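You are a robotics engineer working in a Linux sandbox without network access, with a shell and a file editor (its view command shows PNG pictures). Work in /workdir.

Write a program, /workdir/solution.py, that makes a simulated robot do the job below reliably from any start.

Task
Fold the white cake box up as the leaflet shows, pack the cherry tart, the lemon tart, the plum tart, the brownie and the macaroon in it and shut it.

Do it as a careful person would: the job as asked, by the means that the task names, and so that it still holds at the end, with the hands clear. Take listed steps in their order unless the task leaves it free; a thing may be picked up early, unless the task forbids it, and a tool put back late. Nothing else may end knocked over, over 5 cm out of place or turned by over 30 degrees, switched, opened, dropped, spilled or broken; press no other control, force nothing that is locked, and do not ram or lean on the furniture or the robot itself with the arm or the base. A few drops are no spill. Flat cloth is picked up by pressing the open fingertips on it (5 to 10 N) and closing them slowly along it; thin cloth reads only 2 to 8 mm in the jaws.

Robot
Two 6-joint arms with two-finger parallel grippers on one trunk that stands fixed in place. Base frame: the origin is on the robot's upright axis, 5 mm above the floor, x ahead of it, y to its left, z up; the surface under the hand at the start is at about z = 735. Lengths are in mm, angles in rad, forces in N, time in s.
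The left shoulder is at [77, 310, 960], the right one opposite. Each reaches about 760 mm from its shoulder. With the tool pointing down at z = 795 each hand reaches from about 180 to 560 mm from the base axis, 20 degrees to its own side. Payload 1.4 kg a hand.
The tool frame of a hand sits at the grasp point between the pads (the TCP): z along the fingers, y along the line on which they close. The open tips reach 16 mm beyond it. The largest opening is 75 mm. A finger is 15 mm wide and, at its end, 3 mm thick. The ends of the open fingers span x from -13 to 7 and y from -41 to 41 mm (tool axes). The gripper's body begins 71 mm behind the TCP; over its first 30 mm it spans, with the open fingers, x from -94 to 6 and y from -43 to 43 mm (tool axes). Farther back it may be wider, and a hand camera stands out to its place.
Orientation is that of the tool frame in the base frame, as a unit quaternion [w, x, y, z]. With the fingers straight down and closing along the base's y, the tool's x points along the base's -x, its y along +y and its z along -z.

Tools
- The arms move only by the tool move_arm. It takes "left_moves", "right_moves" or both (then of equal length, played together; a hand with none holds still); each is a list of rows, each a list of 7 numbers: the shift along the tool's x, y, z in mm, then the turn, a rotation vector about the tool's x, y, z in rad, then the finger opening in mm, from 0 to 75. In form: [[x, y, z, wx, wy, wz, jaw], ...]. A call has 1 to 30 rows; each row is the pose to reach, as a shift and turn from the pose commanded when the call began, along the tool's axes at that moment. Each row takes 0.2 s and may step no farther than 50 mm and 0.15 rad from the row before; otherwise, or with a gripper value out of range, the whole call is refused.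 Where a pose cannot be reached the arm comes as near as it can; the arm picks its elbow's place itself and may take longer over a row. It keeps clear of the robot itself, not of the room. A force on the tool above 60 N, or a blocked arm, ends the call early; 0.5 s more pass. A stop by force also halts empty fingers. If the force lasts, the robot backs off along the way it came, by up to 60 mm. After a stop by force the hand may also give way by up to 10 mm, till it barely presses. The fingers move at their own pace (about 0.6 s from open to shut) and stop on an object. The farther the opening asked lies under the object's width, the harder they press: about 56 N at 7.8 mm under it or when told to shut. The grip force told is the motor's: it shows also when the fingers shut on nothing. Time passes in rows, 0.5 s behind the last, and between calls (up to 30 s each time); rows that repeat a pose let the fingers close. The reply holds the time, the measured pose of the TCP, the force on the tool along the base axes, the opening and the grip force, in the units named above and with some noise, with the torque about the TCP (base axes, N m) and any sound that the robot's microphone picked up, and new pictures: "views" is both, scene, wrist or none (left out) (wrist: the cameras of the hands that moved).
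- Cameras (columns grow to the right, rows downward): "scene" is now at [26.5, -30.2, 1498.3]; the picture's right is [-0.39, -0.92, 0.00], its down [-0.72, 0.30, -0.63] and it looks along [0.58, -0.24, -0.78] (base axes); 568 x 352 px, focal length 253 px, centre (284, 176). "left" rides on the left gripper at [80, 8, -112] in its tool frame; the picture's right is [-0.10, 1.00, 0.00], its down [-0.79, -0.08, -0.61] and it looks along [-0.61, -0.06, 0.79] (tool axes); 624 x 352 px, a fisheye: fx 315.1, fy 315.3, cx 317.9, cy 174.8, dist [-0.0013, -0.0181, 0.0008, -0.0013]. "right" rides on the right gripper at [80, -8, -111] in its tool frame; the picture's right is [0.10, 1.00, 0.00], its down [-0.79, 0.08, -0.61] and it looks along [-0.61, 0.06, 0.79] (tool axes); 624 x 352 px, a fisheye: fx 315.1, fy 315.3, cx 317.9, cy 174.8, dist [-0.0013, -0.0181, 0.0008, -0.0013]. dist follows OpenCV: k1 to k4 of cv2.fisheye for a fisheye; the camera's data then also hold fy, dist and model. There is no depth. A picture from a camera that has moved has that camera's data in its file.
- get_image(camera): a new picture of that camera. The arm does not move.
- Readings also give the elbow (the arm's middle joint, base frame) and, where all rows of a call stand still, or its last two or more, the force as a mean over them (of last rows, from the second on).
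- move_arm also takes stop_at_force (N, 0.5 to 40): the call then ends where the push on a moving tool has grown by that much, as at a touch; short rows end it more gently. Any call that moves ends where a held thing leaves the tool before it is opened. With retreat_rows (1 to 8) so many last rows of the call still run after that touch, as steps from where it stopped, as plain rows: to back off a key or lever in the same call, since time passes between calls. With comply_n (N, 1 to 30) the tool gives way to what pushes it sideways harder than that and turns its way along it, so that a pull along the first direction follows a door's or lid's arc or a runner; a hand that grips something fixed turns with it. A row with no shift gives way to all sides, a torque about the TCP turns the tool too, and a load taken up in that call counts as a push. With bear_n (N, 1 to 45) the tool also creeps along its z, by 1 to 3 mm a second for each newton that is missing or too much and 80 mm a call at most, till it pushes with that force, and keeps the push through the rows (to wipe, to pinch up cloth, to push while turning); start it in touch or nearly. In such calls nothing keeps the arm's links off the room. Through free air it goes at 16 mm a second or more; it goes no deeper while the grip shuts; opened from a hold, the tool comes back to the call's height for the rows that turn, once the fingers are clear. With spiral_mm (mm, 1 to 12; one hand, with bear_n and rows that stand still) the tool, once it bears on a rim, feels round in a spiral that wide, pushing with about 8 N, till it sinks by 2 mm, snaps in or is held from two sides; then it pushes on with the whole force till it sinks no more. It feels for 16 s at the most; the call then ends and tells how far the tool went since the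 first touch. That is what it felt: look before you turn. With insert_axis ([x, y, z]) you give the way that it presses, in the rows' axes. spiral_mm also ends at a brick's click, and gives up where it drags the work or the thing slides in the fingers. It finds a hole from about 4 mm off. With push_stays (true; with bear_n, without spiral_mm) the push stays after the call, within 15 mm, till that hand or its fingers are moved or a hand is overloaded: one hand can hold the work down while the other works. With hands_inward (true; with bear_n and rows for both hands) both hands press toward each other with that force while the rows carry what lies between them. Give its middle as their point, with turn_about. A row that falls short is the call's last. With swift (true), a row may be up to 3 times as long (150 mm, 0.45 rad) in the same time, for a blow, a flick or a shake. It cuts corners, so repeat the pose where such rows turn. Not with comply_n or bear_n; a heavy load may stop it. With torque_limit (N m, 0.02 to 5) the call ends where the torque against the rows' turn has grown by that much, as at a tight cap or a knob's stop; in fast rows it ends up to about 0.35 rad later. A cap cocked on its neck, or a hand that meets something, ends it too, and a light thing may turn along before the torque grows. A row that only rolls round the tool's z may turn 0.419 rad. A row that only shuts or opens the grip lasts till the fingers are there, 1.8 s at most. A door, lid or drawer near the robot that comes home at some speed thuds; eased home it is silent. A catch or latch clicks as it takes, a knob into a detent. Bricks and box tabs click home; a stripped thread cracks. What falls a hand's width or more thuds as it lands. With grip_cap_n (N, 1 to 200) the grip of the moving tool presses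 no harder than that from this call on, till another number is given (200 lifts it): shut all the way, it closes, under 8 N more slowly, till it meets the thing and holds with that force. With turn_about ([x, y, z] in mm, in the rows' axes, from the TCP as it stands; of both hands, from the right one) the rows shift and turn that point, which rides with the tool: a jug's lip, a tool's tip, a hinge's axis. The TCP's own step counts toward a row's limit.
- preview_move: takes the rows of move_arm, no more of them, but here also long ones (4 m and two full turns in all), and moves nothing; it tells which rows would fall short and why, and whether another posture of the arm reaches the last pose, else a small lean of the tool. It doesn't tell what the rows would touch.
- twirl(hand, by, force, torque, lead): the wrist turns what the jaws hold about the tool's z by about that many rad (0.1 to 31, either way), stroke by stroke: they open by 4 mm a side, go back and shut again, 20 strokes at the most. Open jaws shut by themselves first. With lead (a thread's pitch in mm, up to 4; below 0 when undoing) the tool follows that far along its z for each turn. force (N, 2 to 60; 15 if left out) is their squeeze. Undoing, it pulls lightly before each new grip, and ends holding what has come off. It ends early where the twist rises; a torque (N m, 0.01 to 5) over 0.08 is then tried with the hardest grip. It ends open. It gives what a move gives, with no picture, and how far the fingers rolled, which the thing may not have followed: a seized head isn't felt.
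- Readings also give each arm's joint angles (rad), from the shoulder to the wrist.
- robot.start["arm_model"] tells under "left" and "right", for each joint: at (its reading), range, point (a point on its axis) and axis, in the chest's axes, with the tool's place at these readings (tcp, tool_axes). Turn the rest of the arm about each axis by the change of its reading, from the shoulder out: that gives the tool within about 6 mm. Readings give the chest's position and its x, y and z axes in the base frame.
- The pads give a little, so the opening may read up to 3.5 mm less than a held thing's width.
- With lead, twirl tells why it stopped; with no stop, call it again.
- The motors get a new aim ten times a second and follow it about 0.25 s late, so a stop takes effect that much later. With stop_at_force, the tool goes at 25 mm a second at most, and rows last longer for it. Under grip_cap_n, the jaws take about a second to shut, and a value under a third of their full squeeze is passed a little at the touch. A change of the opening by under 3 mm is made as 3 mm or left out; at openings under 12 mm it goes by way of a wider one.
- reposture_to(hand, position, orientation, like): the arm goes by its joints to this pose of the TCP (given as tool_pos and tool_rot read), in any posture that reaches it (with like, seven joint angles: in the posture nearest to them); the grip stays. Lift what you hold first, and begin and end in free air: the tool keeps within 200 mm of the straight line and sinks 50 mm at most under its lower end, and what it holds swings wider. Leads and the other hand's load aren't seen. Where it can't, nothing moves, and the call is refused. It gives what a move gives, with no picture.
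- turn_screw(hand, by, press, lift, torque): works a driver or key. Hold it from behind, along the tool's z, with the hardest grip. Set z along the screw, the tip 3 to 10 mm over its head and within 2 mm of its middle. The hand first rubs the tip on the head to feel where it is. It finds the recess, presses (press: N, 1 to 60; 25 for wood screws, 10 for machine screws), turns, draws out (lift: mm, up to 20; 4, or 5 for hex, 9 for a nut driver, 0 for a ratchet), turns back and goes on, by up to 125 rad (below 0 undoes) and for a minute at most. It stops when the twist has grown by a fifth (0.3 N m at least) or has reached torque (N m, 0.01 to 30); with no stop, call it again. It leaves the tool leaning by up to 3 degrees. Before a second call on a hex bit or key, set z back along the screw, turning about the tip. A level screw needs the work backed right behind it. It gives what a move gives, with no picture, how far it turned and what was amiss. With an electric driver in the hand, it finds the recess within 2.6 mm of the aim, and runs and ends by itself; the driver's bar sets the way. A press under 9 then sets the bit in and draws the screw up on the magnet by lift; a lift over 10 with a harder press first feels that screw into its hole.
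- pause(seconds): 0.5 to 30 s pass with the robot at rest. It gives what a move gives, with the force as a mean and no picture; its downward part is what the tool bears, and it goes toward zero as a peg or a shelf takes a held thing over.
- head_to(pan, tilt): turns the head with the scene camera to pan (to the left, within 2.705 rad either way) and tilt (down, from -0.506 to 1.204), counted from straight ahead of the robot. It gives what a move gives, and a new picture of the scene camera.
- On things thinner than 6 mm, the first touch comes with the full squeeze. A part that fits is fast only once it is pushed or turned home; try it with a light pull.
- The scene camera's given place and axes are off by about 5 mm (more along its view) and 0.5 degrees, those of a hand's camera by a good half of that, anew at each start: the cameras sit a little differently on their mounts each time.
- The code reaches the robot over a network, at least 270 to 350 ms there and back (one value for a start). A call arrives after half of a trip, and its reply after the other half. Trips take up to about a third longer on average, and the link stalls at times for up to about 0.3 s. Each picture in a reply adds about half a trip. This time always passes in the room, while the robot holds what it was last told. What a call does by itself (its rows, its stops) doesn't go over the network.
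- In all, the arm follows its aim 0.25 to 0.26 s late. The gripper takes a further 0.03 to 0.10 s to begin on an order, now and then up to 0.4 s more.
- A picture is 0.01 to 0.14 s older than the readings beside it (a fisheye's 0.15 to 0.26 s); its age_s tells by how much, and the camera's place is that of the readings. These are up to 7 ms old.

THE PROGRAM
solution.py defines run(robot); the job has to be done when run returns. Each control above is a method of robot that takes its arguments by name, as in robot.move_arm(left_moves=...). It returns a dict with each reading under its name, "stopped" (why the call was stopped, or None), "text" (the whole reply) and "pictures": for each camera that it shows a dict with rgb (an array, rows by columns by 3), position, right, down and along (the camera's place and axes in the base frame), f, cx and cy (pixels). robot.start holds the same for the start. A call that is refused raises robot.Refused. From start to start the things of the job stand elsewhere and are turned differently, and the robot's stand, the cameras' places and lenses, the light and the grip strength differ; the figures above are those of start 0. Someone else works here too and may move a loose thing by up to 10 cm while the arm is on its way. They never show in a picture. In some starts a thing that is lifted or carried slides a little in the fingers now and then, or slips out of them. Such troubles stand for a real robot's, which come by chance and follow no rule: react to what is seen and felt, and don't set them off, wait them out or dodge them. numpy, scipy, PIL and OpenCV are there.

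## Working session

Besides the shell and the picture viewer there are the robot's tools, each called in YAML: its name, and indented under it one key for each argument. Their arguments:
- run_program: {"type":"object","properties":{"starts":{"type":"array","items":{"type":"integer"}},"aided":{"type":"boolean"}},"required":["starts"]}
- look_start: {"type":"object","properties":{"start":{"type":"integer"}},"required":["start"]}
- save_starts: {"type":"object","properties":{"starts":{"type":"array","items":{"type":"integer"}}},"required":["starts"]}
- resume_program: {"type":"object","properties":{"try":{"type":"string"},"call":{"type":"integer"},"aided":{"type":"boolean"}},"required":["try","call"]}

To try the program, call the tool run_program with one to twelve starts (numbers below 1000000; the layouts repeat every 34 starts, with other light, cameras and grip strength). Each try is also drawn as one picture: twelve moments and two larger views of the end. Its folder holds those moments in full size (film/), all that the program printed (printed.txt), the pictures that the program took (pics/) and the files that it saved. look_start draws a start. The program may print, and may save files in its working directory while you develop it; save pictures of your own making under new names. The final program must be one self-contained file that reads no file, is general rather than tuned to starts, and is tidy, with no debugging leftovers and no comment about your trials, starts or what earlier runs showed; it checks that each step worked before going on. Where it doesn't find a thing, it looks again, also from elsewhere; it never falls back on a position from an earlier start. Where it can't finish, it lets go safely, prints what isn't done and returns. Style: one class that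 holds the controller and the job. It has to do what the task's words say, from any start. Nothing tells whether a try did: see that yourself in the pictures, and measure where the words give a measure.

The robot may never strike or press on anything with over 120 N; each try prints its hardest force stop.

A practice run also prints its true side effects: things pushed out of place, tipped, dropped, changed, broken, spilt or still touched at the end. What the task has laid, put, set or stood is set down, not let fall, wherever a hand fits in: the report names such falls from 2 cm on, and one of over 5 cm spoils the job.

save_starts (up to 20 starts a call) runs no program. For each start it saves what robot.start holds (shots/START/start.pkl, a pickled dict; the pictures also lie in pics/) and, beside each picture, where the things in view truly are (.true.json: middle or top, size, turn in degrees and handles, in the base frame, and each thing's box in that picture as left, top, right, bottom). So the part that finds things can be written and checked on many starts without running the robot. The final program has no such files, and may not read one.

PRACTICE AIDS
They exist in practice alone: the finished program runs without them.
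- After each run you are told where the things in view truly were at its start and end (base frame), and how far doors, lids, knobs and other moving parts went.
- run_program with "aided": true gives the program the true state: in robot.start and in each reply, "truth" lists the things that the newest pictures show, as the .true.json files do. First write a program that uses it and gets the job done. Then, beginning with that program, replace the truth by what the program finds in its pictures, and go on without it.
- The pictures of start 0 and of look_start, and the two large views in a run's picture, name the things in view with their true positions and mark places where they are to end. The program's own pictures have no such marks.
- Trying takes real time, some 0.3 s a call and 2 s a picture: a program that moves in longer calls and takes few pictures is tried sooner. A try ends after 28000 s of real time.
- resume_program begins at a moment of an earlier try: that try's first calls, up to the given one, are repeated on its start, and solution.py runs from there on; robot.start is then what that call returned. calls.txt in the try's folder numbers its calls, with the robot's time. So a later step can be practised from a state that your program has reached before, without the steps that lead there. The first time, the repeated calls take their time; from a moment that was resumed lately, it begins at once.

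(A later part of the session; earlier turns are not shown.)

View /workdir/start0/pics/000_scene.png

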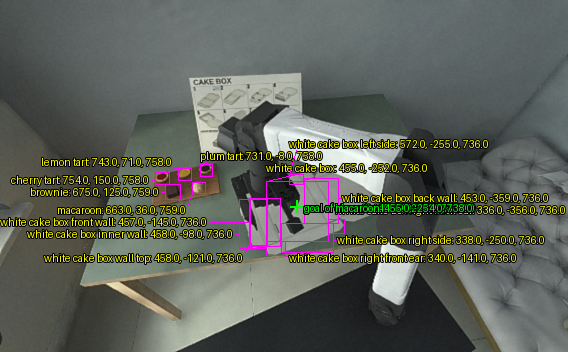

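```bash
cd /workdir; cat runs/016_start20/printed.txt | head -80; ls runs/016_start20 runs/016_start20/film pics start0/pics
```

```text
   fit [337.  340.5] box [417.  -49.  745.5] -174.0
   fit [226.1 227.7] box [416.7 -48.9 745.5] -174.4
   fit [193.2 196.9] box [416.6 -48.9 745.6] -174.6
TRY 12 (8, 9, 10, 11, 12, 13, 14, 15, 16, 17) 55 1.0
   fit [174. 176.] box [413.3 -43.7 745.6] -174.6
  4 press: in [85.3 -2.8] out [142.4  -4.7] w 57.1 g 0.1 F [ 9.5 34.3] 0.23 0.0
  5 squeeze: in [86.3 -2.7] out [139.3  -4.7] w 53.1 g 12.0 F [ 7.6 33. ] 0.04 -0.0
  6 phi8: in [85.2 -0.8] out [138.    1.1] w 52.8 g 10.7 F [10.4 30.2] 0.76 5.9
  7 phi12: in [84.7  0.5] out [137.3   5. ] w 52.8 g 9.4 F [ 8.5 30.6] 0.72 9.8
  8 phi16: in [84.5  0.3] out [136.4   8.1] w 52.5 g 7.9 F [ 7.1 28. ] 0.81 14.5
  9 phi20: in [86.3  0.6] out [113.9   5.7] w 28.1 g 0.1 F [-0.6 26.9] 0.06 0.1
 11 up: in [74.3 69.5] out [147.5  85.4] w 74.9 g 0.1 F [-2.1 -0.1] -0.0 0.1
TRY 12 (12, 14, 16, 18, 20, 22, 24, 26, 28) 70 1.0
   fit [167.3 170.3] box [413.  -45.4 745.6] -174.7
 13 press: in [87.2 -3.5] out [143.9  -5.7] w 56.8 g 0.0 F [12.3 43.8] 0.29 0.1
 14 squeeze: in [89.5 -4. ] out [139.6  -5.8] w 50.2 g 7.5 F [ 8.6 42.1] -0.2 0.1
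 15 phi8: in [88.4 -3.6] out [137.2  -1.7] w 48.8 g 10.4 F [11.4 37.3] 0.72 5.8
 16 phi12: in [88.2 -3.4] out [136.8   1.3] w 48.8 g 15.1 F [ 8.7 36. ] 0.85 9.7
 17 phi16: in [88.6 -3.5] out [136.5   4.2] w 48.5 g 15.4 F [ 6.5 34.3] 0.65 13.9
 18 phi20: in [89.3 -3.3] out [126.7   4.9] w 38.3 g 0.0 F [ 5.6 32. ] 0.43 1.9
 20 up: in [73.4 69.3] out [146.5  85.4] w 74.9 g 0.1 F [ 2.6 -1.3] 0.01 1.9
TRY 28 (0,) 55 1.0
   fit [157. 161.] box [417.9 -44.1 745.6] -174.8
 22 press: in [70.7 -3.3] out [145.6  -5.1] w 74.9 g 0.0 F [10.1 33.2] 0.17 1.9
 23 squeeze: in [70.6 -1.2] out [135.6  -3.4] w 65.0 g 0.9 F [ 6.2 32.1] -0.4 1.9
 24 phi8: in [70.6 -0.4] out [133.3   0.1] w 62.7 g 2.9 F [11.2 30.2] 0.88 5.3
 25 phi12: in [70.6 -0.1] out [132.9   3.3] w 62.4 g 19.4 F [ 8.5 28.4] 0.72 9.4
 26 phi16: in [75.9  0. ] out [129.6   6.1] w 54.1 g 8.6 F [ 6.8 27.7] 0.76 13.4
 27 phi20: in [75.9 -0. ] out [128.9   9.3] w 53.8 g 6.5 F [ 6.2 26.3] 0.72 18.3
 28 phi25: in [78.1  0.2] out [128.   12.9] w 51.5 g 8.5 F [ 3.5 23.6] 0.67 23.6
 29 phi32: in [82.   0.5] out [124.2  17.7] w 45.5 g 0.1 F [ 0.6 21.7] 0.31 6.7
 31 up: in [74.8 65.7] out [143.9  94.6] w 74.9 g 0.1 F [-2.  -0.4] -0.04 6.7
pics:

runs/016_start20:
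calls.txt
film
film.png
log.pkl
pics
printed.txt
solution.py

runs/016_start20/film:
00_0s.png
01_7s.png
02_12s.png
03_17s.png
04_23s.png
05_30s.png
06_37s.png
07_43s.png
08_49s.png
09_55s.png
10_61s.png
11_63s.png

start0/pics:
000_left.json
000_left.png
000_right.json
000_right.png
000_scene.json
000_scene.png
```

```bash
cd /workdir; cat > /tmp/ik.py <<'E'
import sys,pickle,glob,json; sys.path.insert(0,'/workdir')
import numpy as np, solution as S
from scipy.spatial.transform import Rotation as Ro
np.set_printoptions(precision=2,suppress=True,linewidth=200)
PTS=np.array([[60,-300,0],[80,-300,0],[80,-300,264],[20,-300,509],[20,-300,583],[20,-300,583.]])
AX=np.array([[0,0,1],[0,1,0],[0,1,0],[0,1,0],[1,0,0],[0,1,0.]])
def fwd(h,q,chest):
    s=1 if h=='right' else -1
    R,t=np.eye(3),np.array(chest,float)
    for i in range(6):
        p=PTS[i]*[1,s,1]; a=AX[i]*[s,1,s]
        w=R@p+t; R=R@S.rotation(a*q[i]); t=w-R@p
    return S.pose(R,t)@S.pose(np.array([[1,0,0],[0,0,-s],[0,s,0.]]).T,[64,-133.7*s,583])
E=[]
for n in range(34):
    st=pickle.load(open(f'shots/{n}/start.pkl','rb'))
    for h in S.HANDS:
        q=np.delete(st[h+'_joint angles'],2); M=fwd(h,q,st['chest position'])
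        Rq=Ro.from_quat(np.roll(st[h+'_tool_rot'],-1)).as_matrix()
        E.append(np.r_[M[:3,3]-st[h+'_tool_pos'],1000*S.rotvec(M[:3,:3]@Rq.T)])
    if n<6: print(st['chest position'],st['chest axes'])
E=np.array(E);print(E[::2].mean(0),E[::2].std(0),E[1::2].mean(0),E[1::2].std(0))
for f in sorted(glob.glob('runs/01*/log.pkl')):
    L=pickle.load(open(f,'rb'));E=[]
    for n,r,_ in L:
        for h in ['right']:
            q=np.delete(r[h+'_joint angles'],2); M=fwd(h,q,L[0][1]['chest position'])
            E.append(M[:3,3]-r[h+'_tool_pos'])
    print(f,np.mean(E,0),np.abs(E).max(0))
print(st['arm_model']['right']['range'],st['arm_model']['left']['range'])
print(sorted({t['name'] for n in range(34) for c in('scene','left','right') for t in json.load(open(f'shots/{n}/pics/000_{c}.true.json'))['things']}))
print([ (t['name'],t.get('handles')) for c in('scene','left','right') for t in json.load(open(f'shots/20/pics/000_{c}.true.json'))['things'] if 'handles' in t])
E
python3 /tmp/ik.py
```

```text
[-0.0, -0.2, 960.0] [[1.0, 0.0, 0.0], [0.0, 1.0, 0.0], [0.0, 0.0, 1.0]]
[-0.1, -0.1, 960.0] [[1.0, 0.0, 0.0], [0.0, 1.0, 0.0], [0.0, 0.0, 1.0]]
[0.1, 0.2, 960.0] [[1.0, 0.0003, 0.0], [-0.0003, 1.0, 0.0], [0.0, 0.0, 1.0]]
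[-0.0, -0.1, 960.0] [[1.0, 0.0, 0.0], [0.0, 1.0, 0.0], [0.0, 0.0, 1.0]]
[0.2, -0.1, 960.0] [[1.0, -0.0004, 0.0], [0.0004, 1.0, 0.0], [0.0, 0.0, 1.0]]
[0.0, 0.0, 960.0] [[1.0, 0.0, 0.0], [0.0, 1.0, 0.0], [0.0, 0.0, 1.0]]
[-0.1   0.11 -0.1   0.21 -0.17  0.02] [0.22 0.25 0.17 0.99 0.99 0.84] [ 0.1   0.05  0.04  0.31 -0.23 -0.35] [0.23 0.16 0.25 1.1  0.99 1.14]
runs/010_start20/log.pkl [ 0.19 -0.07  0.03] [0.53 0.61 0.45]
runs/011_start20/log.pkl [ 0.29 -0.03  0.02] [0.81 0.58 0.66]
runs/012_start20/log.pkl [ 0.15 -0.01 -0.05] [0.96 0.76 0.66]
runs/013_start20/log.pkl [ 0.29 -0.03 -0.03] [0.85 0.5  0.43]
runs/014_start20/log.pkl [0.18 0.05 0.02] [0.69 0.49 0.5 ]
runs/015_start20/log.pkl [0.24 0.11 0.02] [0.72 1.06 0.62]
runs/016_start20/log.pkl [0.22 0.05 0.04] [0.81 0.77 0.44]
[[-2.58309, 3.01942], [-1.53589, 2.05949], [0.0, 0.0], [0.03491, 3.05433], [-1.53589, 1.53589], [0.03491, 3.10669], [-2.05949, 2.05949]] [[-2.58309, 3.01942], [-1.53589, 2.05949], [0.0, 0.0], [0.03491, 3.05433], [-1.53589, 1.53589], [0.03491, 3.10669], [-2.05949, 2.05949]]
['brownie', 'cherry tart', 'cooling board', 'lemon tart', 'macaroon', 'plum tart', 'white cake box', 'white cake box back wall', 'white cake box front wall', 'white cake box inner wall', 'white cake box inside', 'white cake box left back ear', 'white cake box left front ear', 'white cake box left lid wing', 'white cake box left side', 'white cake box lid', 'white cake box lid flap', 'white cake box right back ear', 'white cake box right front ear', 'white cake box right lid wing', 'white cake box right side', 'white cake box wall top']
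[('white cake box right front ear', [[292.0, 67.0, 747.0]]), ('white cake box right back ear', [[318.0, -183.0, 747.0]]), ('white cake box inner wall', [[400.0, 117.0, 747.0]]), ('white cake box left front ear', [[512.0, 90.0, 747.0]]), ('white cake box right front ear', [[292.0, 67.0, 747.0]]), ('white cake box right back ear', [[318.0, -183.0, 747.0]]), ('white cake box inner wall', [[400.0, 117.0, 747.0]]), ('white cake box left front ear', [[512.0, 90.0, 747.0]]), ('white cake box right front ear', [[292.0, 67.0, 747.0]]), ('white cake box right back ear', [[318.0, -183.0, 747.0]]), ('white cake box inner wall', [[400.0, 117.0, 747.0]]), ('white cake box left front ear', [[512.0, 90.0, 747.0]])]
```

```bash
cd /workdir; cat > /tmp/k.py <<'E'
import sys,pickle,glob,json; sys.path.insert(0,'/workdir')
import numpy as np, solution as S
np.set_printoptions(precision=3,suppress=True,linewidth=200)
class R: pass
D=[];T=[]
for f in sorted(glob.glob('runs/01[2-6]*/log.pkl')):
    L=pickle.load(open(f,'rb')); r=R(); r.start=L[0][1]; k=S.CakeBoxPacker(r); h='right'
    aim=k.aim[h]; qa=k.aim_joints[h]
    for n,rep,e in L[1:]:
        if n!='move_arm' or h+'_moves' not in e['args']: continue
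        if rep['stopped'] or 'out of reach' in rep['text']: break
        for row in e['args'][h+'_moves']:
            M=aim@S.pose(S.rotation(row[3:6]),row[:3]); qa=k.solve(h,M,qa)
        aim=M; q=np.delete(rep[h+'_joint angles'],2); J=k.forward(h,q)[1]
        w=np.r_[np.array(rep[h+'_ft_force'])/1000,rep[h+'_moment']]
        D.append(qa-q);T.append(-J.T@w)
D=np.array(D);T=np.array(T);print(len(D))
import matplotlib; matplotlib.use('Agg'); import matplotlib.pyplot as plt
fig,ax=plt.subplots(2,3,figsize=(13,7))
for j in range(6):
    A=np.c_[D[:,j],np.ones(len(D))]; c=np.linalg.lstsq(A,T[:,j],rcond=None)[0]; print(j+1,c,(A@c-T[:,j]).std(),T[:,j].std())
    ax.flat[j].plot(D[:,j],T[:,j],'.')
plt.savefig('/tmp/k.png',dpi=70)
E
rm -f /tmp/*.png; python3 /tmp/k.py
```

```text
138Traceback (most recent call last):
  File "/tmp/k.py", line 18, in <module>
    import matplotlib; matplotlib.use('Agg'); import matplotlib.pyplot as plt
    ^^^^^^^^^^^^^^^^^
ModuleNotFoundError: No module named 'matplotlib'
```

```bash
cd /workdir; python3 - <<'E'
s=open('/tmp/k.py').read()
s=s[:s.index('import matplotlib')]+'''
for j in range(6):
    A=np.c_[D[:,j],np.ones(len(D))]; c=np.linalg.lstsq(A,T[:,j],rcond=None)[0]; print(j+1,c,(A@c-T[:,j]).std(),T[:,j].std(),np.percentile(D[:,j],[0,50,100]))
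'''
exec(s)
E
```

```text
138
1 [70.412 -0.011] 0.2948105844456648 0.9064830042629245 [-0.041 -0.002  0.012]
2 [72.242  0.087] 0.7343478161209244 3.6582052593949803 [-0.013  0.045  0.161]
3 [74.694 -0.032] 0.7198762768767246 1.4258414462004665 [-0.016  0.014  0.054]
4 [11.556 -0.003] 0.6023542486510988 1.0255489606688855 [-0.268 -0.064  0.02 ]
5 [10.131  0.018] 0.17978370051146284 0.36718273088494513 [-0.096 -0.003  0.041]
6 [11.186  0.013] 0.08900319153776486 0.16180629861557855 [-0.043 -0.005  0.007]
```

```bash
cd /workdir; cp dev/p1_arm.py dev/old_p1.txt; python3 - <<'E'
s=open('dev/p0_head.py').read()
a=s.index('# One finger in the tool frame'); b=s.index('# Layout of the filter')
s=s[:a]+'''# The right arm at zero angles, from the chest; the left one is its mirror image.
AXIS_POINTS = np.array([[60, -300, 0], [80, -300, 0], [80, -300, 264], [20, -300, 509], [20, -300, 583],
                        [20, -300, 583]], float)
AXES = np.array([[0, 0, 1], [0, 1, 0], [0, 1, 0], [0, 1, 0], [1, 0, 0], [0, 1, 0]], float)
TOOL = pose(about([1, 0, 0], -90), [64, -133.7, 583])
MIRROR = {'right': np.eye(4), 'left': np.diag([1., -1, 1, 1])}
SPAN = np.array([[-2.5, -1.45, .42, -1.47, .12, -1.99], [2.9, 1.98, 2.95, 1.47, 3.02, 1.99]])
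STIFFNESS = np.array([80, 80, 80, 10, 10, 10]) * 1000.
JOINT_LAG = np.array([.005, .011, .010, .008, .008, .008])

# In the tool frame: one finger with the jaws shut, the rest of the hand, and the end of the fingers.
FINGER = np.array([[6.5, 0, 16], [6.5, 2.5, 16], [-5.5, 0, 16], [-5.5, 2.5, 16], [7, 0, -66], [7, 25, -66],
                   [7, 25, -50], [7, 8, -12], [-56, 0, -36], [-56, 20, -40], [-94, 0, -55], [-94, 25, -55]], float)
BODY = [corners((-94, -45, -100), (7, 45, -62)), corners((-78, -34, -190), (-10, 34, -100)),
        corners((-10, -22, -126), (95, 22, -98))]
TIP = np.array([.5, 0, 16])

# A waypoint: true pose, jaw opening, the push to exert there (force and moment) and speed in mm a second.
Way = namedtuple('Way', 'pose jaw push speed', defaults=(None, np.zeros(6), None))

'''+s[b:]
s=s.replace('import cv2\nimport numpy as np\n','from collections import namedtuple\n\nimport cv2\nimport numpy as np\nfrom scipy.spatial import ConvexHull\n')
open('dev/p0_head.py','w').write(s)
s=open('dev/p2_see.py').read()
s=s.replace('''        wide = max(43, jaw / 2 + 25)
        return [(FINGER + [0, jaw / 2, 0]) * [1, s, 1] for s in (1, -1)] + [
            corners((-94, -wide, -100), (7, wide, -62)), corners((-78, -34, -190), (-10, 34, -100)),
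            corners((-10, -20, -126), (95, 20, -98))]
''','''        return [(FINGER + [0, jaw / 2, 0]) * [1, s, 1] for s in (1, -1)] + BODY
''')
open('dev/p2_see.py','w').write(s)
E
cat > dev/p1_arm.py <<'E'

class CakeBoxPacker:
    def __init__(self, robot):
        self.robot = robot
        self.reading = dict(robot.start)
        self.chest = np.array([0, 0, robot.start['chest position'][2]])
        self.mount = {hand: np.zeros(3) for hand in HANDS}
        self.x = np.zeros(35 + len(NAMES))
        offsets = [.015, .025, .025, .035, .035, .05]
        self.P = np.diag(np.r_[[300, 300, 12, .001, .001, 2], offsets, SLACK_SD, offsets, SLACK_SD,
                               [5, 5, 7, .009, .009, .009], [.01] * (len(NAMES) - 1)] ** 2)
        self.x[2] = 742.
        self.aim, self.goal = {}, {}
        for hand in HANDS:
            self.aim[hand], self.goal[hand] = self.joints(hand), Way(self.tool(hand), 75.)
        self.rims = self.rim_points()
        self.skin = self.skin_points()
        self.hulls = [ConvexHull(part).equations for part in [FINGER] + BODY]
        self.scenery = {}

    # ------------------------------------------------------------------ kinematics

    def forward(self, hand, q):
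        """The tool's pose at these joint angles, the Jacobian, and a point on each joint's axis."""
        R, t = np.eye(3), self.chest
        points, axes = np.empty((6, 3)), np.empty((6, 3))
        for i in range(6):
            points[i], axes[i] = R @ AXIS_POINTS[i] + t, R @ AXES[i]
            R = R @ rotation(AXES[i] * q[i])
            t = points[i] - R @ AXIS_POINTS[i]
        mirror = MIRROR[hand]
        tool = mirror @ pose(R, t) @ TOOL @ mirror
        points, axes = apply(mirror, points), apply(mirror, axes) * mirror[1, 1]
        return tool, np.vstack([np.cross(axes, tool[:3, 3] - points).T, axes.T]), points

    def solve(self, hand, target):
        """The joint readings that truly put the tool at the target; None if there are none."""
        M = MIRROR[hand] @ nudged(target, -self.x[SLACK[hand]]) @ MIRROR[hand] @ inverse(TOOL)
        wrist = apply(M, AXIS_POINTS[5]) - self.chest - AXIS_POINTS[0]
        swing = np.arctan2(wrist[1], wrist[0])
        R = rotation(-swing * UP) @ M[:3, :3]
        pitch, bend, roll = np.arctan2(R[0, 1], R[2, 1]), np.arccos(np.clip(R[1, 1], -1, 1)), np.arctan2(R[1, 0], -R[1, 2])
        pitch = (pitch + np.pi / 2) % (2 * np.pi) - np.pi / 2
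        out, up = np.hypot(*wrist[:2]) - 20 - 74 * np.sin(pitch), wrist[2] - 74 * np.cos(pitch)
        upper, fore, kink = 264., np.hypot(60, 245), np.arctan2(60, 245)
        cosine = (out ** 2 + up ** 2 - upper ** 2 - fore ** 2) / (2 * upper * fore)
        if abs(cosine) > 1:
            return None
        elbow = np.arccos(cosine)
        shoulder = np.arctan2(out, up) - np.arctan2(fore * np.sin(elbow), upper + fore * cosine)
        q = np.array([swing, shoulder, elbow + kink, pitch - shoulder - elbow - kink, bend, roll]) - self.x[OFFSETS[hand]]
        return q if np.all((q > SPAN[0]) & (q < SPAN[1])) else None

    def joints(self, hand):
        return np.delete(self.reading[hand + '_joint angles'], 2)

    def read_tool(self, hand):
        return pose(self.forward(hand, self.joints(hand))[0][:3, :3], self.reading[hand + '_tool_pos'])

    def tool(self, hand, x=None):
        """Where the tool truly is, as far as the filter knows."""
        x = self.x if x is None else x
        q = self.joints(hand)
        bent = gap(self.forward(hand, q)[0], self.forward(hand, q + x[OFFSETS[hand]])[0])
        return nudged(nudged(self.read_tool(hand), bent), x[SLACK[hand]])

    # ------------------------------------------------------------------ motion

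    def call(self, name, **arguments):
        before = {hand: self.read_tool(hand) for hand in HANDS}
        reply = getattr(self.robot, name)(**arguments)
        self.reading.update(reply)
        for hand in HANDS:
            moved = gap(before[hand], self.read_tool(hand))
            keep = np.exp(-np.linalg.norm(moved[:3]) / 200 - np.linalg.norm(moved[3:]))
            part = SLACK[hand]
            self.x[part] *= keep
            self.P[part] *= keep
            self.P[:, part] *= keep
            self.P[part, part] += np.diag((1 - keep ** 2) * SLACK_SD ** 2)
        return reply

    def rows(self, hand, ways, speed):
        """Waypoints cut into steps of one row each."""
        rows, here = [], self.goal[hand]
        for way in ways:
            way = way._replace(jaw=here.jaw if way.jaw is None else way.jaw)
            twist, stride = gap(here.pose, way.pose), .2 * (way.speed or speed)
            count = int(np.ceil(max(np.linalg.norm(twist[:3]) / min(stride, 40), np.abs(way.push - here.push)[:3].max() / 8,
                                    np.linalg.norm(twist[3:]) / min(.12, stride / 120), 1)))
            rows += [Way(nudged(here.pose, twist * share), way.jaw, here.push + (way.push - here.push) * share)
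                     for share in np.arange(1, count + 1) / count]
            here = way
        return rows

    def aims(self, hand, rows):
        """The joint angles to command for the rows: led by the joints' friction, and sprung for the push."""
        aims, at, lead = [], self.joints(hand), 0.
        for row in rows:
            q = self.solve(hand, row.pose)
            if q is None:
                raise Trouble(f'the {hand} arm cannot reach a pose')
            want = np.clip((q - at) / .003, -1, 1)
            lead = np.where(np.abs(want) > .1, want, .6 * lead)
            at = np.clip(at, q + (lead - 1) * JOINT_LAG, q + (lead + 1) * JOINT_LAG)
            aims.append(q + lead * JOINT_LAG + row.push @ self.forward(hand, q)[1] / STIFFNESS)
        return np.clip(aims, SPAN[0] - .05, SPAN[1] + .05)

    def move(self, speed=200., hold=0, views=None, grip=None, **ways):
        """Takes one or both hands through their waypoints, and holds the last for some rows."""
        rows = {hand: self.rows(hand, way, speed) for hand, way in ways.items()}
        count = max(map(len, rows.values())) + hold
        rows = {hand: own + own[-1:] * (count - len(own)) for hand, own in rows.items()}
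        aims = {hand: np.vstack([self.aim[hand], self.aims(hand, own)]) for hand, own in rows.items()}
        poses = {hand: [self.forward(hand, q)[0] for q in own] for hand, own in aims.items()}
        places = [0.]
        for k in range(count):
            size = max(np.linalg.norm(gap(own[k], own[k + 1]).reshape(2, 3), axis=1) @ np.diag([1 / 48, 1 / .144])
                       for own in poses.values()) if False else max(
                (np.linalg.norm(gap(own[k], own[k + 1]).reshape(2, 3), axis=1) / [48, .144]).max() for own in poses.values())
            places += list(np.linspace(k, k + 1, int(size) + 2)[1:])
        for first in range(1, len(places), 30):
            part = places[first:first + 30]
            arguments = {'views': views} if views and part[-1] == count else {}
            if grip:
                arguments['grip_cap_n'] = grip
            sent = {hand: np.transpose([np.interp(part, range(count + 1), own) for own in aims[hand].T]) for hand in rows}
            for hand in rows:
                back = inverse(self.forward(hand, self.aim[hand])[0])
                moves = [back @ self.forward(hand, q)[0] for q in sent[hand]]
                arguments[hand + '_moves'] = [[*map(float, M[:3, 3]), *map(float, rotvec(M[:3, :3])),
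                                               float(rows[hand][int(np.ceil(place)) - 1].jaw)] for M, place in zip(moves, part)]
            reply = self.call('move_arm', **arguments)
            for hand in rows:
                self.aim[hand], self.goal[hand] = sent[hand][-1], rows[hand][int(np.ceil(part[-1])) - 1]
            if reply['stopped'] or 'out of reach' in reply['text']:
                for hand in rows:
                    self.aim[hand], self.goal[hand] = self.joints(hand), Way(self.tool(hand), self.goal[hand].jaw)
                raise Trouble(f"a move ended early ({reply['stopped'] or 'out of reach'})")
        return reply

    # ------------------------------------------------------------------ keeping clear

    @staticmethod
    def skin_points():
        """Points all over the flat blank, for each panel."""
        skin = {}
        for name, (_, _, _, outline) in PANELS.items():
            low, high = np.min(outline, 0) + .5, np.max(outline, 0) - .5
            grid = np.stack(np.meshgrid(*(np.linspace(a, b, int((b - a) / 11) + 2) for a, b in zip(low, high))), -1)
            grid = grid.reshape(-1, 2)[inside(outline, grid.reshape(-1, 2))]
            skin[name] = np.c_[grid, np.full(len(grid), CARD / 2)]
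        return skin

    def box_points(self, x=None):
        box = self.box(x)
        return np.vstack([apply(box @ M, self.skin[name]) for name, M in self.panel_poses(x).items()])

    def arm_points(self, hand, q=None):
        """Points that fill a hand, and points along its arm's links."""
        tool, _, joints = self.forward(hand, (self.joints(hand) if q is None else q) + self.x[OFFSETS[hand]])
        parts = np.vstack(self.hand_parts(self.goal[hand].jaw))
        return apply(tool, parts), np.linspace(joints[1:4], joints[2:5], 6).reshape(-1, 3)

    def clearance(self, hand, way, points):
        """How far the hand and its arm stay from the points, the table's top aside; negative if out of reach."""
        q = self.solve(hand, way.pose)
        if q is None:
            return -1000.
        local = apply(inverse(way.pose), points)
        local = local[np.abs(local - [0, 0, -87]).max(1) < 170]
        finger = np.c_[local[:, 0], np.abs(local[:, 1]) - way.jaw / 2, local[:, 2]]
        room = [(own @ hull[:, :3].T + hull[:, 3]).max(1).min(initial=60)
                for own, hull in zip([finger] + [local] * len(BODY), self.hulls)]
        parts, links = self.arm_points(hand, q)
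        high = points[points[:, 2] > links[:, 2].min() - 110]
        room.append(cdist(links, high).min(initial=110) - 50)
        other_parts, other_links = self.arm_points(HANDS[hand == 'left'])
        room += [cdist(links, other_links).min() - 120, cdist(links, other_parts).min() - 80,
                 cdist(parts, other_links).min() - 80, cdist(parts, other_parts).min() - 50,
                 np.linalg.norm(links[:, :2], axis=1).min() - 190, np.linalg.norm(parts[:, :2], axis=1).min() - 140]
        return min(room)

    def obstacles(self, box=True):
        points = np.vstack([np.zeros((0, 3)), *self.scenery.values(), *([self.box_points()] if box else [])])
        return points[points[:, 2] > self.x[2] + 6]

    def lifted(self, hand, M, height):
        """The pose raised, and drawn in towards the shoulder as far as its reach needs."""
        inward = unit((apply(MIRROR[hand], AXIS_POINTS[0]) - M[:3, 3]) * [1, 1, 0])
        for shift in (0, 1, -1, 2, -2, 3, 4, 6):
            raised = pose(p=height * (UP + shift * inward / 8)) @ M
            if self.solve(hand, raised) is not None:
                return raised
        return None

    def route(self, hand, target, jaw):
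        """Waypoints up, across and down to the target that keep as clear of everything as can be."""
        here, points, routes = self.goal[hand], self.obstacles(), []
        for level in self.x[2] + np.array([45, 90, 140, 200, 260, 320]):
            ends = [self.lifted(hand, M, max(0., level - M[2, 3])) for M in (here.pose, target)]
            if ends[0] is None or ends[1] is None:
                continue
            a, b = (self.solve(hand, M) for M in ends)
            across = [Way(nudged(self.forward(hand, q + self.x[OFFSETS[hand]])[0], self.x[SLACK[hand]]), jaw)
                      for q in np.linspace(a, b, int(np.abs(b - a).max() / .1) + 2)[1:]]
            lowest = min(apply(way.pose, np.vstack(self.hand_parts(jaw)))[:, 2].min() for way in across) - self.x[2]
            room = min(lowest, *(self.clearance(hand, way, points) for way in across))
            routes.append((room, [Way(ends[0], here.jaw), *across, Way(target, jaw, speed=120)]))
            if room > 18:
                break
        room, ways = max(routes, key=lambda route: route[0], default=(-1, None))
        if room < 0:
            raise Trouble(f'there is no clear way for the {hand} hand')
        return ways

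    def travel(self, hand, target, jaw=None, **options):
        jaw = self.goal[hand].jaw if jaw is None else jaw
        return self.move(**{hand: self.route(hand, target, jaw)}, **options)
E
python3 - <<'E'
s=open('/workdir/dev/p1_arm.py').read()
a=s.index("            size = max(np.linalg.norm(gap(own[k]"); b=s.index("            places += list")
s=s[:a]+"""            size = np.max([np.linalg.norm(gap(own[k], own[k + 1]).reshape(2, 3), axis=1) / [48, .144] for own in poses.values()])
"""+s[b:]
open('/workdir/dev/p1_arm.py','w').write(s)
s=open('/workdir/dev/p0_head.py').read()
s=s.replace('from scipy.spatial import ConvexHull\n','from scipy.spatial import ConvexHull\nfrom scipy.spatial.distance import cdist\n')
open('/workdir/dev/p0_head.py','w').write(s)
E
cat > dev/fake.py <<'E'
"""kinematic stand-in for the robot, to catch slips in the code before a real try"""
import sys,pickle,copy; sys.path.insert(0,'/workdir'); sys.path.insert(0,'/workdir/dev')
import numpy as np, json, os
import solution as S
class Fake:
    class Refused(Exception): pass
    fake=True
    def __init__(s,n):
        s.start=pickle.load(open(f'/workdir/shots/{n}/start.pkl','rb'))
        s.start['truth']=[t for c in('scene','left','right') for t in json.load(open(f'/workdir/shots/{n}/pics/000_{c}.true.json'))['things']]
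        s.r={k:v for k,v in s.start.items() if k!='pictures'}; s.k=S.CakeBoxPacker(s); s.T={h:s.k.forward(h,s.k.aim[h])[0] for h in S.HANDS}; s.a=dict(s.k.aim); s.r['t']=0.
    def rep(s): return {**s.r,'pictures':{}}
    def move_arm(s,views=None,**kw):
        for h in S.HANDS:
            rows=kw.get(h+'_moves')
            if not rows: continue
            assert len(rows)<=30; prev=np.eye(4); n=len(rows)
            for r in rows:
                M=S.pose(S.rotation(r[3:6]),r[:3]); g=S.gap(prev,M); prev=M
                assert np.linalg.norm(g[:3])<=50 and np.linalg.norm(g[3:])<=.15,g
                assert 0<=r[6]<=75
                S.SPAN+=[[-.06],[.06]]; q=s.k.solve(h,s.T[h]@M); S.SPAN-=[[-.06],[.06]]
                assert q is not None; s.a[h]=np.clip(s.a[h],q-S.JOINT_LAG,q+S.JOINT_LAG)
            s.T[h]=s.T[h]@M; s.r[h+'_joint angles']=np.insert(s.a[h],2,0).tolist(); s.r[h+'_tool_pos']=s.k.forward(h,s.a[h])[0][:3,3].tolist(); s.r[h+'_gripper_width']=r[6]
        s.r['t']+=n*.2+.9
        return s.rep()
    def __getattr__(s,n): return lambda **k: s.rep()
if __name__=='__main__':
    os.chdir('/tmp')
    for a in sys.argv[1:]:
        f=Fake(int(a)); S.run(f); print('== start',a,'time',round(f.r['t']))
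E
cat > /tmp/e.py <<'E'
def exp(s):
    rng=np.random.default_rng(0); worst=0
    s.x[6:30]=rng.normal(size=24)*.02
    for h in HANDS:
        for _ in range(300):
            q=rng.uniform(SPAN[0],SPAN[1]); q[0]=rng.uniform(-1,1); q[1]=rng.uniform(0,1.5)
            M=nudged(s.forward(h,q+s.x[OFFSETS[h]])[0],s.x[SLACK[h]]); p=s.solve(h,M)
            if p is None or abs(p-q).max()>1e-4: worst+=1; last=(q,p)
        q=s.joints(h); M,J,_=s.forward(h,q); print(M[:3,3],s.reading[h+'_tool_pos'], abs(np.transpose([gap(M,s.forward(h,q+1e-6*e)[0])/1e-6 for e in np.eye(6)])-J).max())
    print(worst,last)
E
bash dev/mk.sh /tmp/e.py; python3 dev/fake.py 3
```

```text
Traceback (most recent call last):
  File "/workdir/dev/fake.py", line 31, in <module>
    f=Fake(int(a)); S.run(f); print('== start',a,'time',round(f.r['t']))
                    ^^^^^
AttributeError: module 'solution' has no attribute 'run'
```

```bash
cd /workdir; cat >> dev/dbg.py <<'E'
def run(robot):
    s=Dev(robot)
    try: exp(s)
    except Exception as e:
        import traceback; traceback.print_exc(file=__import__('sys').stdout)
    s.save()
E
sed -i 's/s.goal\[h\],tip/s.goal[h].pose,tip/' dev/dbg.py
bash dev/mk.sh /tmp/e.py; python3 dev/fake.py 3
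```

```text
[319.4  93.4 948.1] [319.4, 93.1, 948.2] 0.0001297324279789791
[ 287.7 -168.  1002.4] [287.9, -168.2, 1002.5] 0.00012007290855819974
18 (array([-0.6,  0.7,  2.9,  1.2,  1.7, -0. ]), None)
== start 3 time 0
```

```bash
cd /workdir; cat > dev/p3_fold.py <<'E'

    # ------------------------------------------------------------------ raising a flap that lies on the table

    def crease(self, name, along=0.):
        """A frame on the underside of a panel's crease: x along it, y away from the parent, z up from the parent."""
        parent, point, away, _ = PANELS[name]
        R = np.array([[away[1], -away[0], 0], [*away, 0], UP]).T
        return self.box() @ self.panel_poses()[parent] @ pose(R, [*point, 0]) @ pose(p=[along, 0, 0])

    @staticmethod
    def astride(frame, flip, inset, tilt, jaw, height=0., press=0.):
        """The inner fingertip on the card inside a crease, the outer one beyond it and raised by the tilt."""
        R = about([1, 0, 0], tilt)
        foot = np.array([0, -inset - 2.5, CARD + height])
        M = frame @ pose(R, foot) @ pose(np.diag([-flip, flip, -1.]), [0, jaw / 2 + 2.5, 0]) @ pose(p=-TIP)
        force = -press * frame[:3, 2]
        return Way(M, jaw, np.r_[force, np.cross(apply(frame, foot) - M[:3, 3], force)])

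    @staticmethod
    def stroke(length, inset, start, target, most):
        """Tilts, jaw openings and flap angles by which the hand rolls a flap up without sliding on its edge."""
        def edge(angle, tilt):
            corner = about([1, 0, 0], angle) @ [0, length, -CARD / 2] + [0, inset + 2.5, -CARD / 2]
            return (about([1, 0, 0], -tilt) @ corner)[1:] - [2.5, 0]

        first = max(-np.degrees(np.arctan2(CARD, length + inset + 6)), min(0, start - 6))
        angles = np.arange(start, max(start + 1, target + .1), .5)
        path = []
        for tilt in np.linspace(first, most, 9):
            places = np.array([edge(angle, tilt) for angle in angles])
            ahead = (places[:, 1] > edge(start, first)[1] + .01) | (angles > 88 + tilt)
            k = max(0, ahead.argmax() - 1) if ahead.any() else -1
            path.append((tilt, places[k, 0], angles[k]))
        return path

    def pinch(self, name, length, flip, along, target, most=25., inset=None, press=32., squeeze=13.):
        """The waypoints of one stroke: approach, press, squeeze and roll, release."""
        frame, inset = self.crease(name, along), inset or min(30., 69 - length)
        path = self.stroke(length, inset, max(0., self.angle(name)), target, most)
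        first, wide = path[0][0], min(75., path[0][1] + 5)

        def at(*arguments, **options):
            return self.astride(frame, flip, inset, *arguments, **options)

        roll = [at(tilt, jaw, press=press)._replace(jaw=jaw - (.5 if angle > target - 1 and angle > 70 else 9))
                for tilt, jaw, angle in path]
        return dict(above=at(first, wide, 14 + length * np.sin(np.radians(min(90, self.angle(name))))),
                    down=[at(first, wide, 4), at(first, wide, -1)._replace(speed=30), at(first, wide, press=press)],
                    roll=roll, back=[at(most * .6, (path[-1][1] + wide) / 2, press=press / 2), at(max(0, first), wide, press=8),
                                     at(max(0, first), wide, 3)], angle=path[-1][2], squeeze=squeeze)
E
cat > dev/exp.py <<'E'
PARK={h:pose(np.diag([-1.,1,-1]),[250,480*k,1000]) for h,k in (('left',1),('right',-1))}
def calib(s,h):
    base=apply(inverse(s.box()),apply(MIRROR[h],AXIS_POINTS[0])); hd=np.degrees(np.arctan2(base[1],base[0]))
    for p,dx in (((40,0,90),0),((70,0,110),60)):
        r=s.travel(h,s.at(p,hd+dx),75,hold=2,views='wrist')
        if r['pictures'] and not dx: print('tips',s.find_fingertips(h,r['pictures'][h]),s.mount[h])
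        s.see(r)
def tell(s,tag,h,name):
    w=s.reading[h+'_gripper_width']; C=s.crease(name); M=inverse(C)@s.tool(h)
    a,b=sorted([apply(M,(0.5,k*w/2,16)) for k in(1,-1)],key=lambda p:p[1])
    print(f"{s.ncall:3d} {tag}: in",a[1:],'out',b[1:],f"tilt {np.degrees(np.arctan2(*(b-a)[:0:-1])):.1f} w {w:.1f} g {s.reading[h+'_grasp_force']:.1f} F",C[:3,:3].T@s.reading[h+'_ft_force'],s.tangles(),s.tbox() if tag=='up' else '')
def stroke(s,h,name,L,target,along=0,**k):
    def room(f):
        p=s.pinch(name,L,f,along,target,**k); return min(s.clearance(h,w,s.obstacles(False))-abs(s.solve(h,w.pose)[5] if s.solve(h,w.pose) is not None else 0) for w in (p['above'],p['roll'][0],p['roll'][-1]))
    f=max((1,-1),key=room); p=s.pinch(name,L,f,along,target,**k)
    if np.linalg.norm(gap(s.goal[h].pose,p['above'].pose)*[1,1,1,100,100,100])>60:
        r=s.travel(h,p['above'].pose,p['above'].jaw,hold=2,views='wrist',grip=200); s.see(r); p=s.pinch(name,L,f,along,target,**k)
    print(name,'flip',f,'to',p['angle'])
    s.move(**{h:[p['above']]+p['down']},speed=80,hold=1); tell(s,'press',h,name)
    s.move(**{h:[p['roll'][0]]*4+p['roll'][1:]},speed=60,hold=1,grip=p['squeeze'],views='wrist'); tell(s,'roll',h,name)
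    s.loosen(**{name:(p['angle'],1)}); up=s.pinch(name,L,f,along,target,**k)['above']
    r=s.move(**{h:p['back']+[p['back'][-1]._replace(pose=pose(p=[0,0,up.pose[2,3]-p['back'][-1].pose[2,3]])@p['back'][-1].pose)]},speed=80,hold=2,grip=200,views='wrist')
    s.truth_angles()
    if getattr(s.robot,'fake',0): s.loosen(**{name:(p['angle']-17,1)})
    s.loosen(4,2); s.see(r); tell(s,'up',h,name)
    return p['angle']
def exp(s):
    s.truth_init()
    s.travel('left',PARK['left'])
    calib(s,'right')
    target=100
    for k in range(6):
        reached=stroke(s,'right','sideR',41,target)
        if reached>target-2:
            if s.angle('sideR')>88.5: break
            target+=90-s.angle('sideR')
E
bash dev/mk.sh; time python3 dev/fake.py 20 2 13
```

```text
   fit [0. 0.] box [417.  -49.  745.5] -174.0
   fit [0. 0.] box [417.  -49.  745.5] -174.0
   fit [0. 0.] box [417.  -49.  745.5] -174.0
sideR flip 1 to 47.0
  5 press: in [ 43.4 -55.3] out [115.3 -37.4] tilt 14.0 w 74.1 g 0.0 F [-0.1  0.2 -0.4]  
  6 roll: in [-35.3 -78.7] out [ 14.8 -59. ] tilt 21.5 w 54.1 g 0.0 F [-0.1  0.2 -0.4]  
   fit [0. 0.] box [417.  -49.  745.5] -174.0
  7 up: in [-27.6  46.8] out [46.5 47. ] tilt 0.1 w 74.1 g 0.0 F [-0.1  0.2 -0.4]  box[417, -49, 747] y-174 t0
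sideR flip 1 to 78.0
  8 press: in [ 36.7 -53.9] out [103.7 -36.4] tilt 14.6 w 69.3 g 0.0 F [-0.1  0.2 -0.4]  
  9 roll: in [-39.6 -80.8] out [ -0.9 -66.4] tilt 20.4 w 41.4 g 0.0 F [-0.1  0.2 -0.4]  
   fit [0. 0.] box [417.  -49.  745.5] -174.0
 10 up: in [-27.6  56.9] out [41.7 57.1] tilt 0.1 w 69.3 g 0.0 F [-0.1  0.2 -0.4]  box[417, -49, 747] y-174 t0
sideR flip 1 to 100.0
 11 press: in [ 32.  -53.2] out [ 84.7 -40.5] tilt 13.5 w 54.2 g 0.0 F [-0.1  0.2 -0.4]  
 12 roll: in [-48.1 -84.7] out [-14.2 -72.8] tilt 19.2 w 36.1 g 0.0 F [-0.1  0.2 -0.4]  
   fit [0. 0.] box [417.  -49.  745.5] -174.0
 13 up: in [-27.6  57.8] out [26.6 58. ] tilt 0.1 w 54.2 g 0.0 F [-0.1  0.2 -0.4]  box[417, -49, 747] y-174 t0
sideR flip 1 to 107.0
 14 press: in [ 26.5 -52.9] out [ 65.1 -44.6] tilt 12.2 w 39.5 g 0.0 F [-0.1  0.2 -0.4]  
 15 roll: in [-49.7 -85.6] out [-20.3 -75.5] tilt 18.8 w 31.2 g 0.0 F [-0.1  0.2 -0.4]  
   fit [0. 0.] box [417.  -49.  745.5] -174.0
 16 up: in [-27.6  57.9] out [11.9 57.9] tilt 0.1 w 39.5 g 0.0 F [-0.1  0.2 -0.4]  box[417, -49, 747] y-174 t0
== start 20 time 51
   fit [0. 0.] box [365.  -83.  745.5] -158.0
   fit [0. 0.] box [365.  -83.  745.5] -158.0
   fit [0. 0.] box [365.  -83.  745.5] -158.0
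sideR flip -1 to 47.0
  6 press: in [ 68.8 -34.3] out [140.  -13.9] tilt 16.0 w 74.1 g 0.2 F [ 0.6 -0.4  0.6]  
  7 roll: in [-36.8 -53.2] out [ 14.  -34.8] tilt 19.9 w 54.1 g 0.2 F [ 0.6 -0.4  0.6]  
   fit [0. 0.] box [365.  -83.  745.5] -158.0
  8 up: in [-28.2  46.7] out [45.8 46.6] tilt -0.1 w 74.1 g 0.2 F [ 0.6 -0.4  0.6]  box[365, -83, 747] y-158 t0
sideR flip -1 to 78.0
  9 press: in [ 56.5 -32.8] out [123.1 -14. ] tilt 15.8 w 69.3 g 0.2 F [ 0.6 -0.4  0.6]  
 10 roll: in [-41.8 -55.5] out [ -2.6 -42.2] tilt 18.7 w 41.4 g 0.2 F [ 0.6 -0.4  0.6]  
   fit [0. 0.] box [365.  -83.  745.5] -158.0
 11 up: in [-28.2  56.8] out [41.  56.7] tilt -0.1 w 69.3 g 0.2 F [ 0.6 -0.4  0.6]  box[365, -83, 747] y-158 t0
sideR flip -1 to 100.0
 12 press: in [ 48.7 -32.3] out [101.3 -19. ] tilt 14.2 w 54.2 g 0.2 F [ 0.6 -0.4  0.6]  
 13 roll: in [-51.1 -59.4] out [-16.8 -48.6] tilt 17.4 w 36.1 g 0.2 F [ 0.6 -0.4  0.6]  
   fit [0. 0.] box [365.  -83.  745.5] -158.0
 14 up: in [-28.2  57.7] out [26.  57.6] tilt -0.1 w 54.2 g 0.2 F [ 0.6 -0.4  0.6]  box[365, -83, 747] y-158 t0
sideR flip -1 to 107.0
 15 press: in [ 41.8 -32.5] out [ 80.3 -23.8] tilt 12.8 w 39.5 g 0.2 F [ 0.6 -0.4  0.6]  
 16 roll: in [-52.9 -60.3] out [-23.1 -51.1] tilt 17.0 w 31.2 g 0.2 F [ 0.6 -0.4  0.6]  
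   fit [0. 0.] box [365.  -83.  745.5] -158.0
 17 up: in [-28.2  57.7] out [11.3 57.6] tilt -0.1 w 39.5 g 0.2 F [ 0.6 -0.4  0.6]  box[365, -83, 747] y-158 t0
== start 2 time 55
   fit [0. 0.] box [ 376.  -135.   745.5] -179.0
   fit [0. 0.] box [ 376.  -135.   745.5] -179.0
   fit [0. 0.] box [ 376.  -135.   745.5] -179.0
sideR flip 1 to 47.0
  5 press: in [ 32.6 -35.4] out [105. -20.] tilt 12.0 w 74.1 g 0.0 F [-0.1  0.2  0. ]  
  6 roll: in [-46.2 -53.8] out [  4.7 -36. ] tilt 19.2 w 54.1 g 0.0 F [-0.1  0.2  0. ]  
   fit [0. 0.] box [ 376.  -135.   745.5] -179.0
  7 up: in [-27.6  46.8] out [46.5 47. ] tilt 0.1 w 74.1 g 0.0 F [-0.1  0.2  0. ]  box[376, -135, 747] y-179 t0
sideR flip 1 to 78.0
  8 press: in [ 26.8 -33.4] out [ 94.3 -18.1] tilt 12.7 w 69.3 g 0.0 F [-0.1  0.2  0. ]  
  9 roll: in [-50.6 -55.8] out [-11.4 -43. ] tilt 18.1 w 41.4 g 0.0 F [-0.1  0.2  0. ]  
   fit [0. 0.] box [ 376.  -135.   745.5] -179.0
 10 up: in [-27.6  56.9] out [41.7 57.1] tilt 0.1 w 69.3 g 0.0 F [-0.1  0.2  0. ]  box[376, -135, 747] y-179 t0
sideR flip 1 to 100.0
 11 press: in [ 22.3 -32.6] out [ 75.3 -21.8] tilt 11.6 w 54.2 g 0.0 F [-0.1  0.2  0. ]  
 12 roll: in [-59.4 -59.3] out [-25.  -48.9] tilt 16.9 w 36.1 g 0.0 F [-0.1  0.2  0. ]  
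   fit [0. 0.] box [ 376.  -135.   745.5] -179.0
 13 up: in [-27.6  57.8] out [26.6 58. ] tilt 0.1 w 54.2 g 0.0 F [-0.1  0.2  0. ]  box[376, -135, 747] y-179 t0
sideR flip 1 to 107.0
 14 press: in [ 17.1 -32.3] out [ 56.  -25.2] tilt 10.3 w 39.5 g 0.0 F [-0.1  0.2  0. ]  
 15 roll: in [-61.1 -60.2] out [-31.3 -51.4] tilt 16.5 w 31.2 g 0.0 F [-0.1  0.2  0. ]  
   fit [0. 0.] box [ 376.  -135.   745.5] -179.0
 16 up: in [-27.6  57.9] out [11.9 57.9] tilt 0.1 w 39.5 g 0.0 F [-0.1  0.2  0. ]  box[376, -135, 747] y-179 t0
== start 13 time 50
real	0m2.272s
user	0m2.383s
sys	0m0.061s
```

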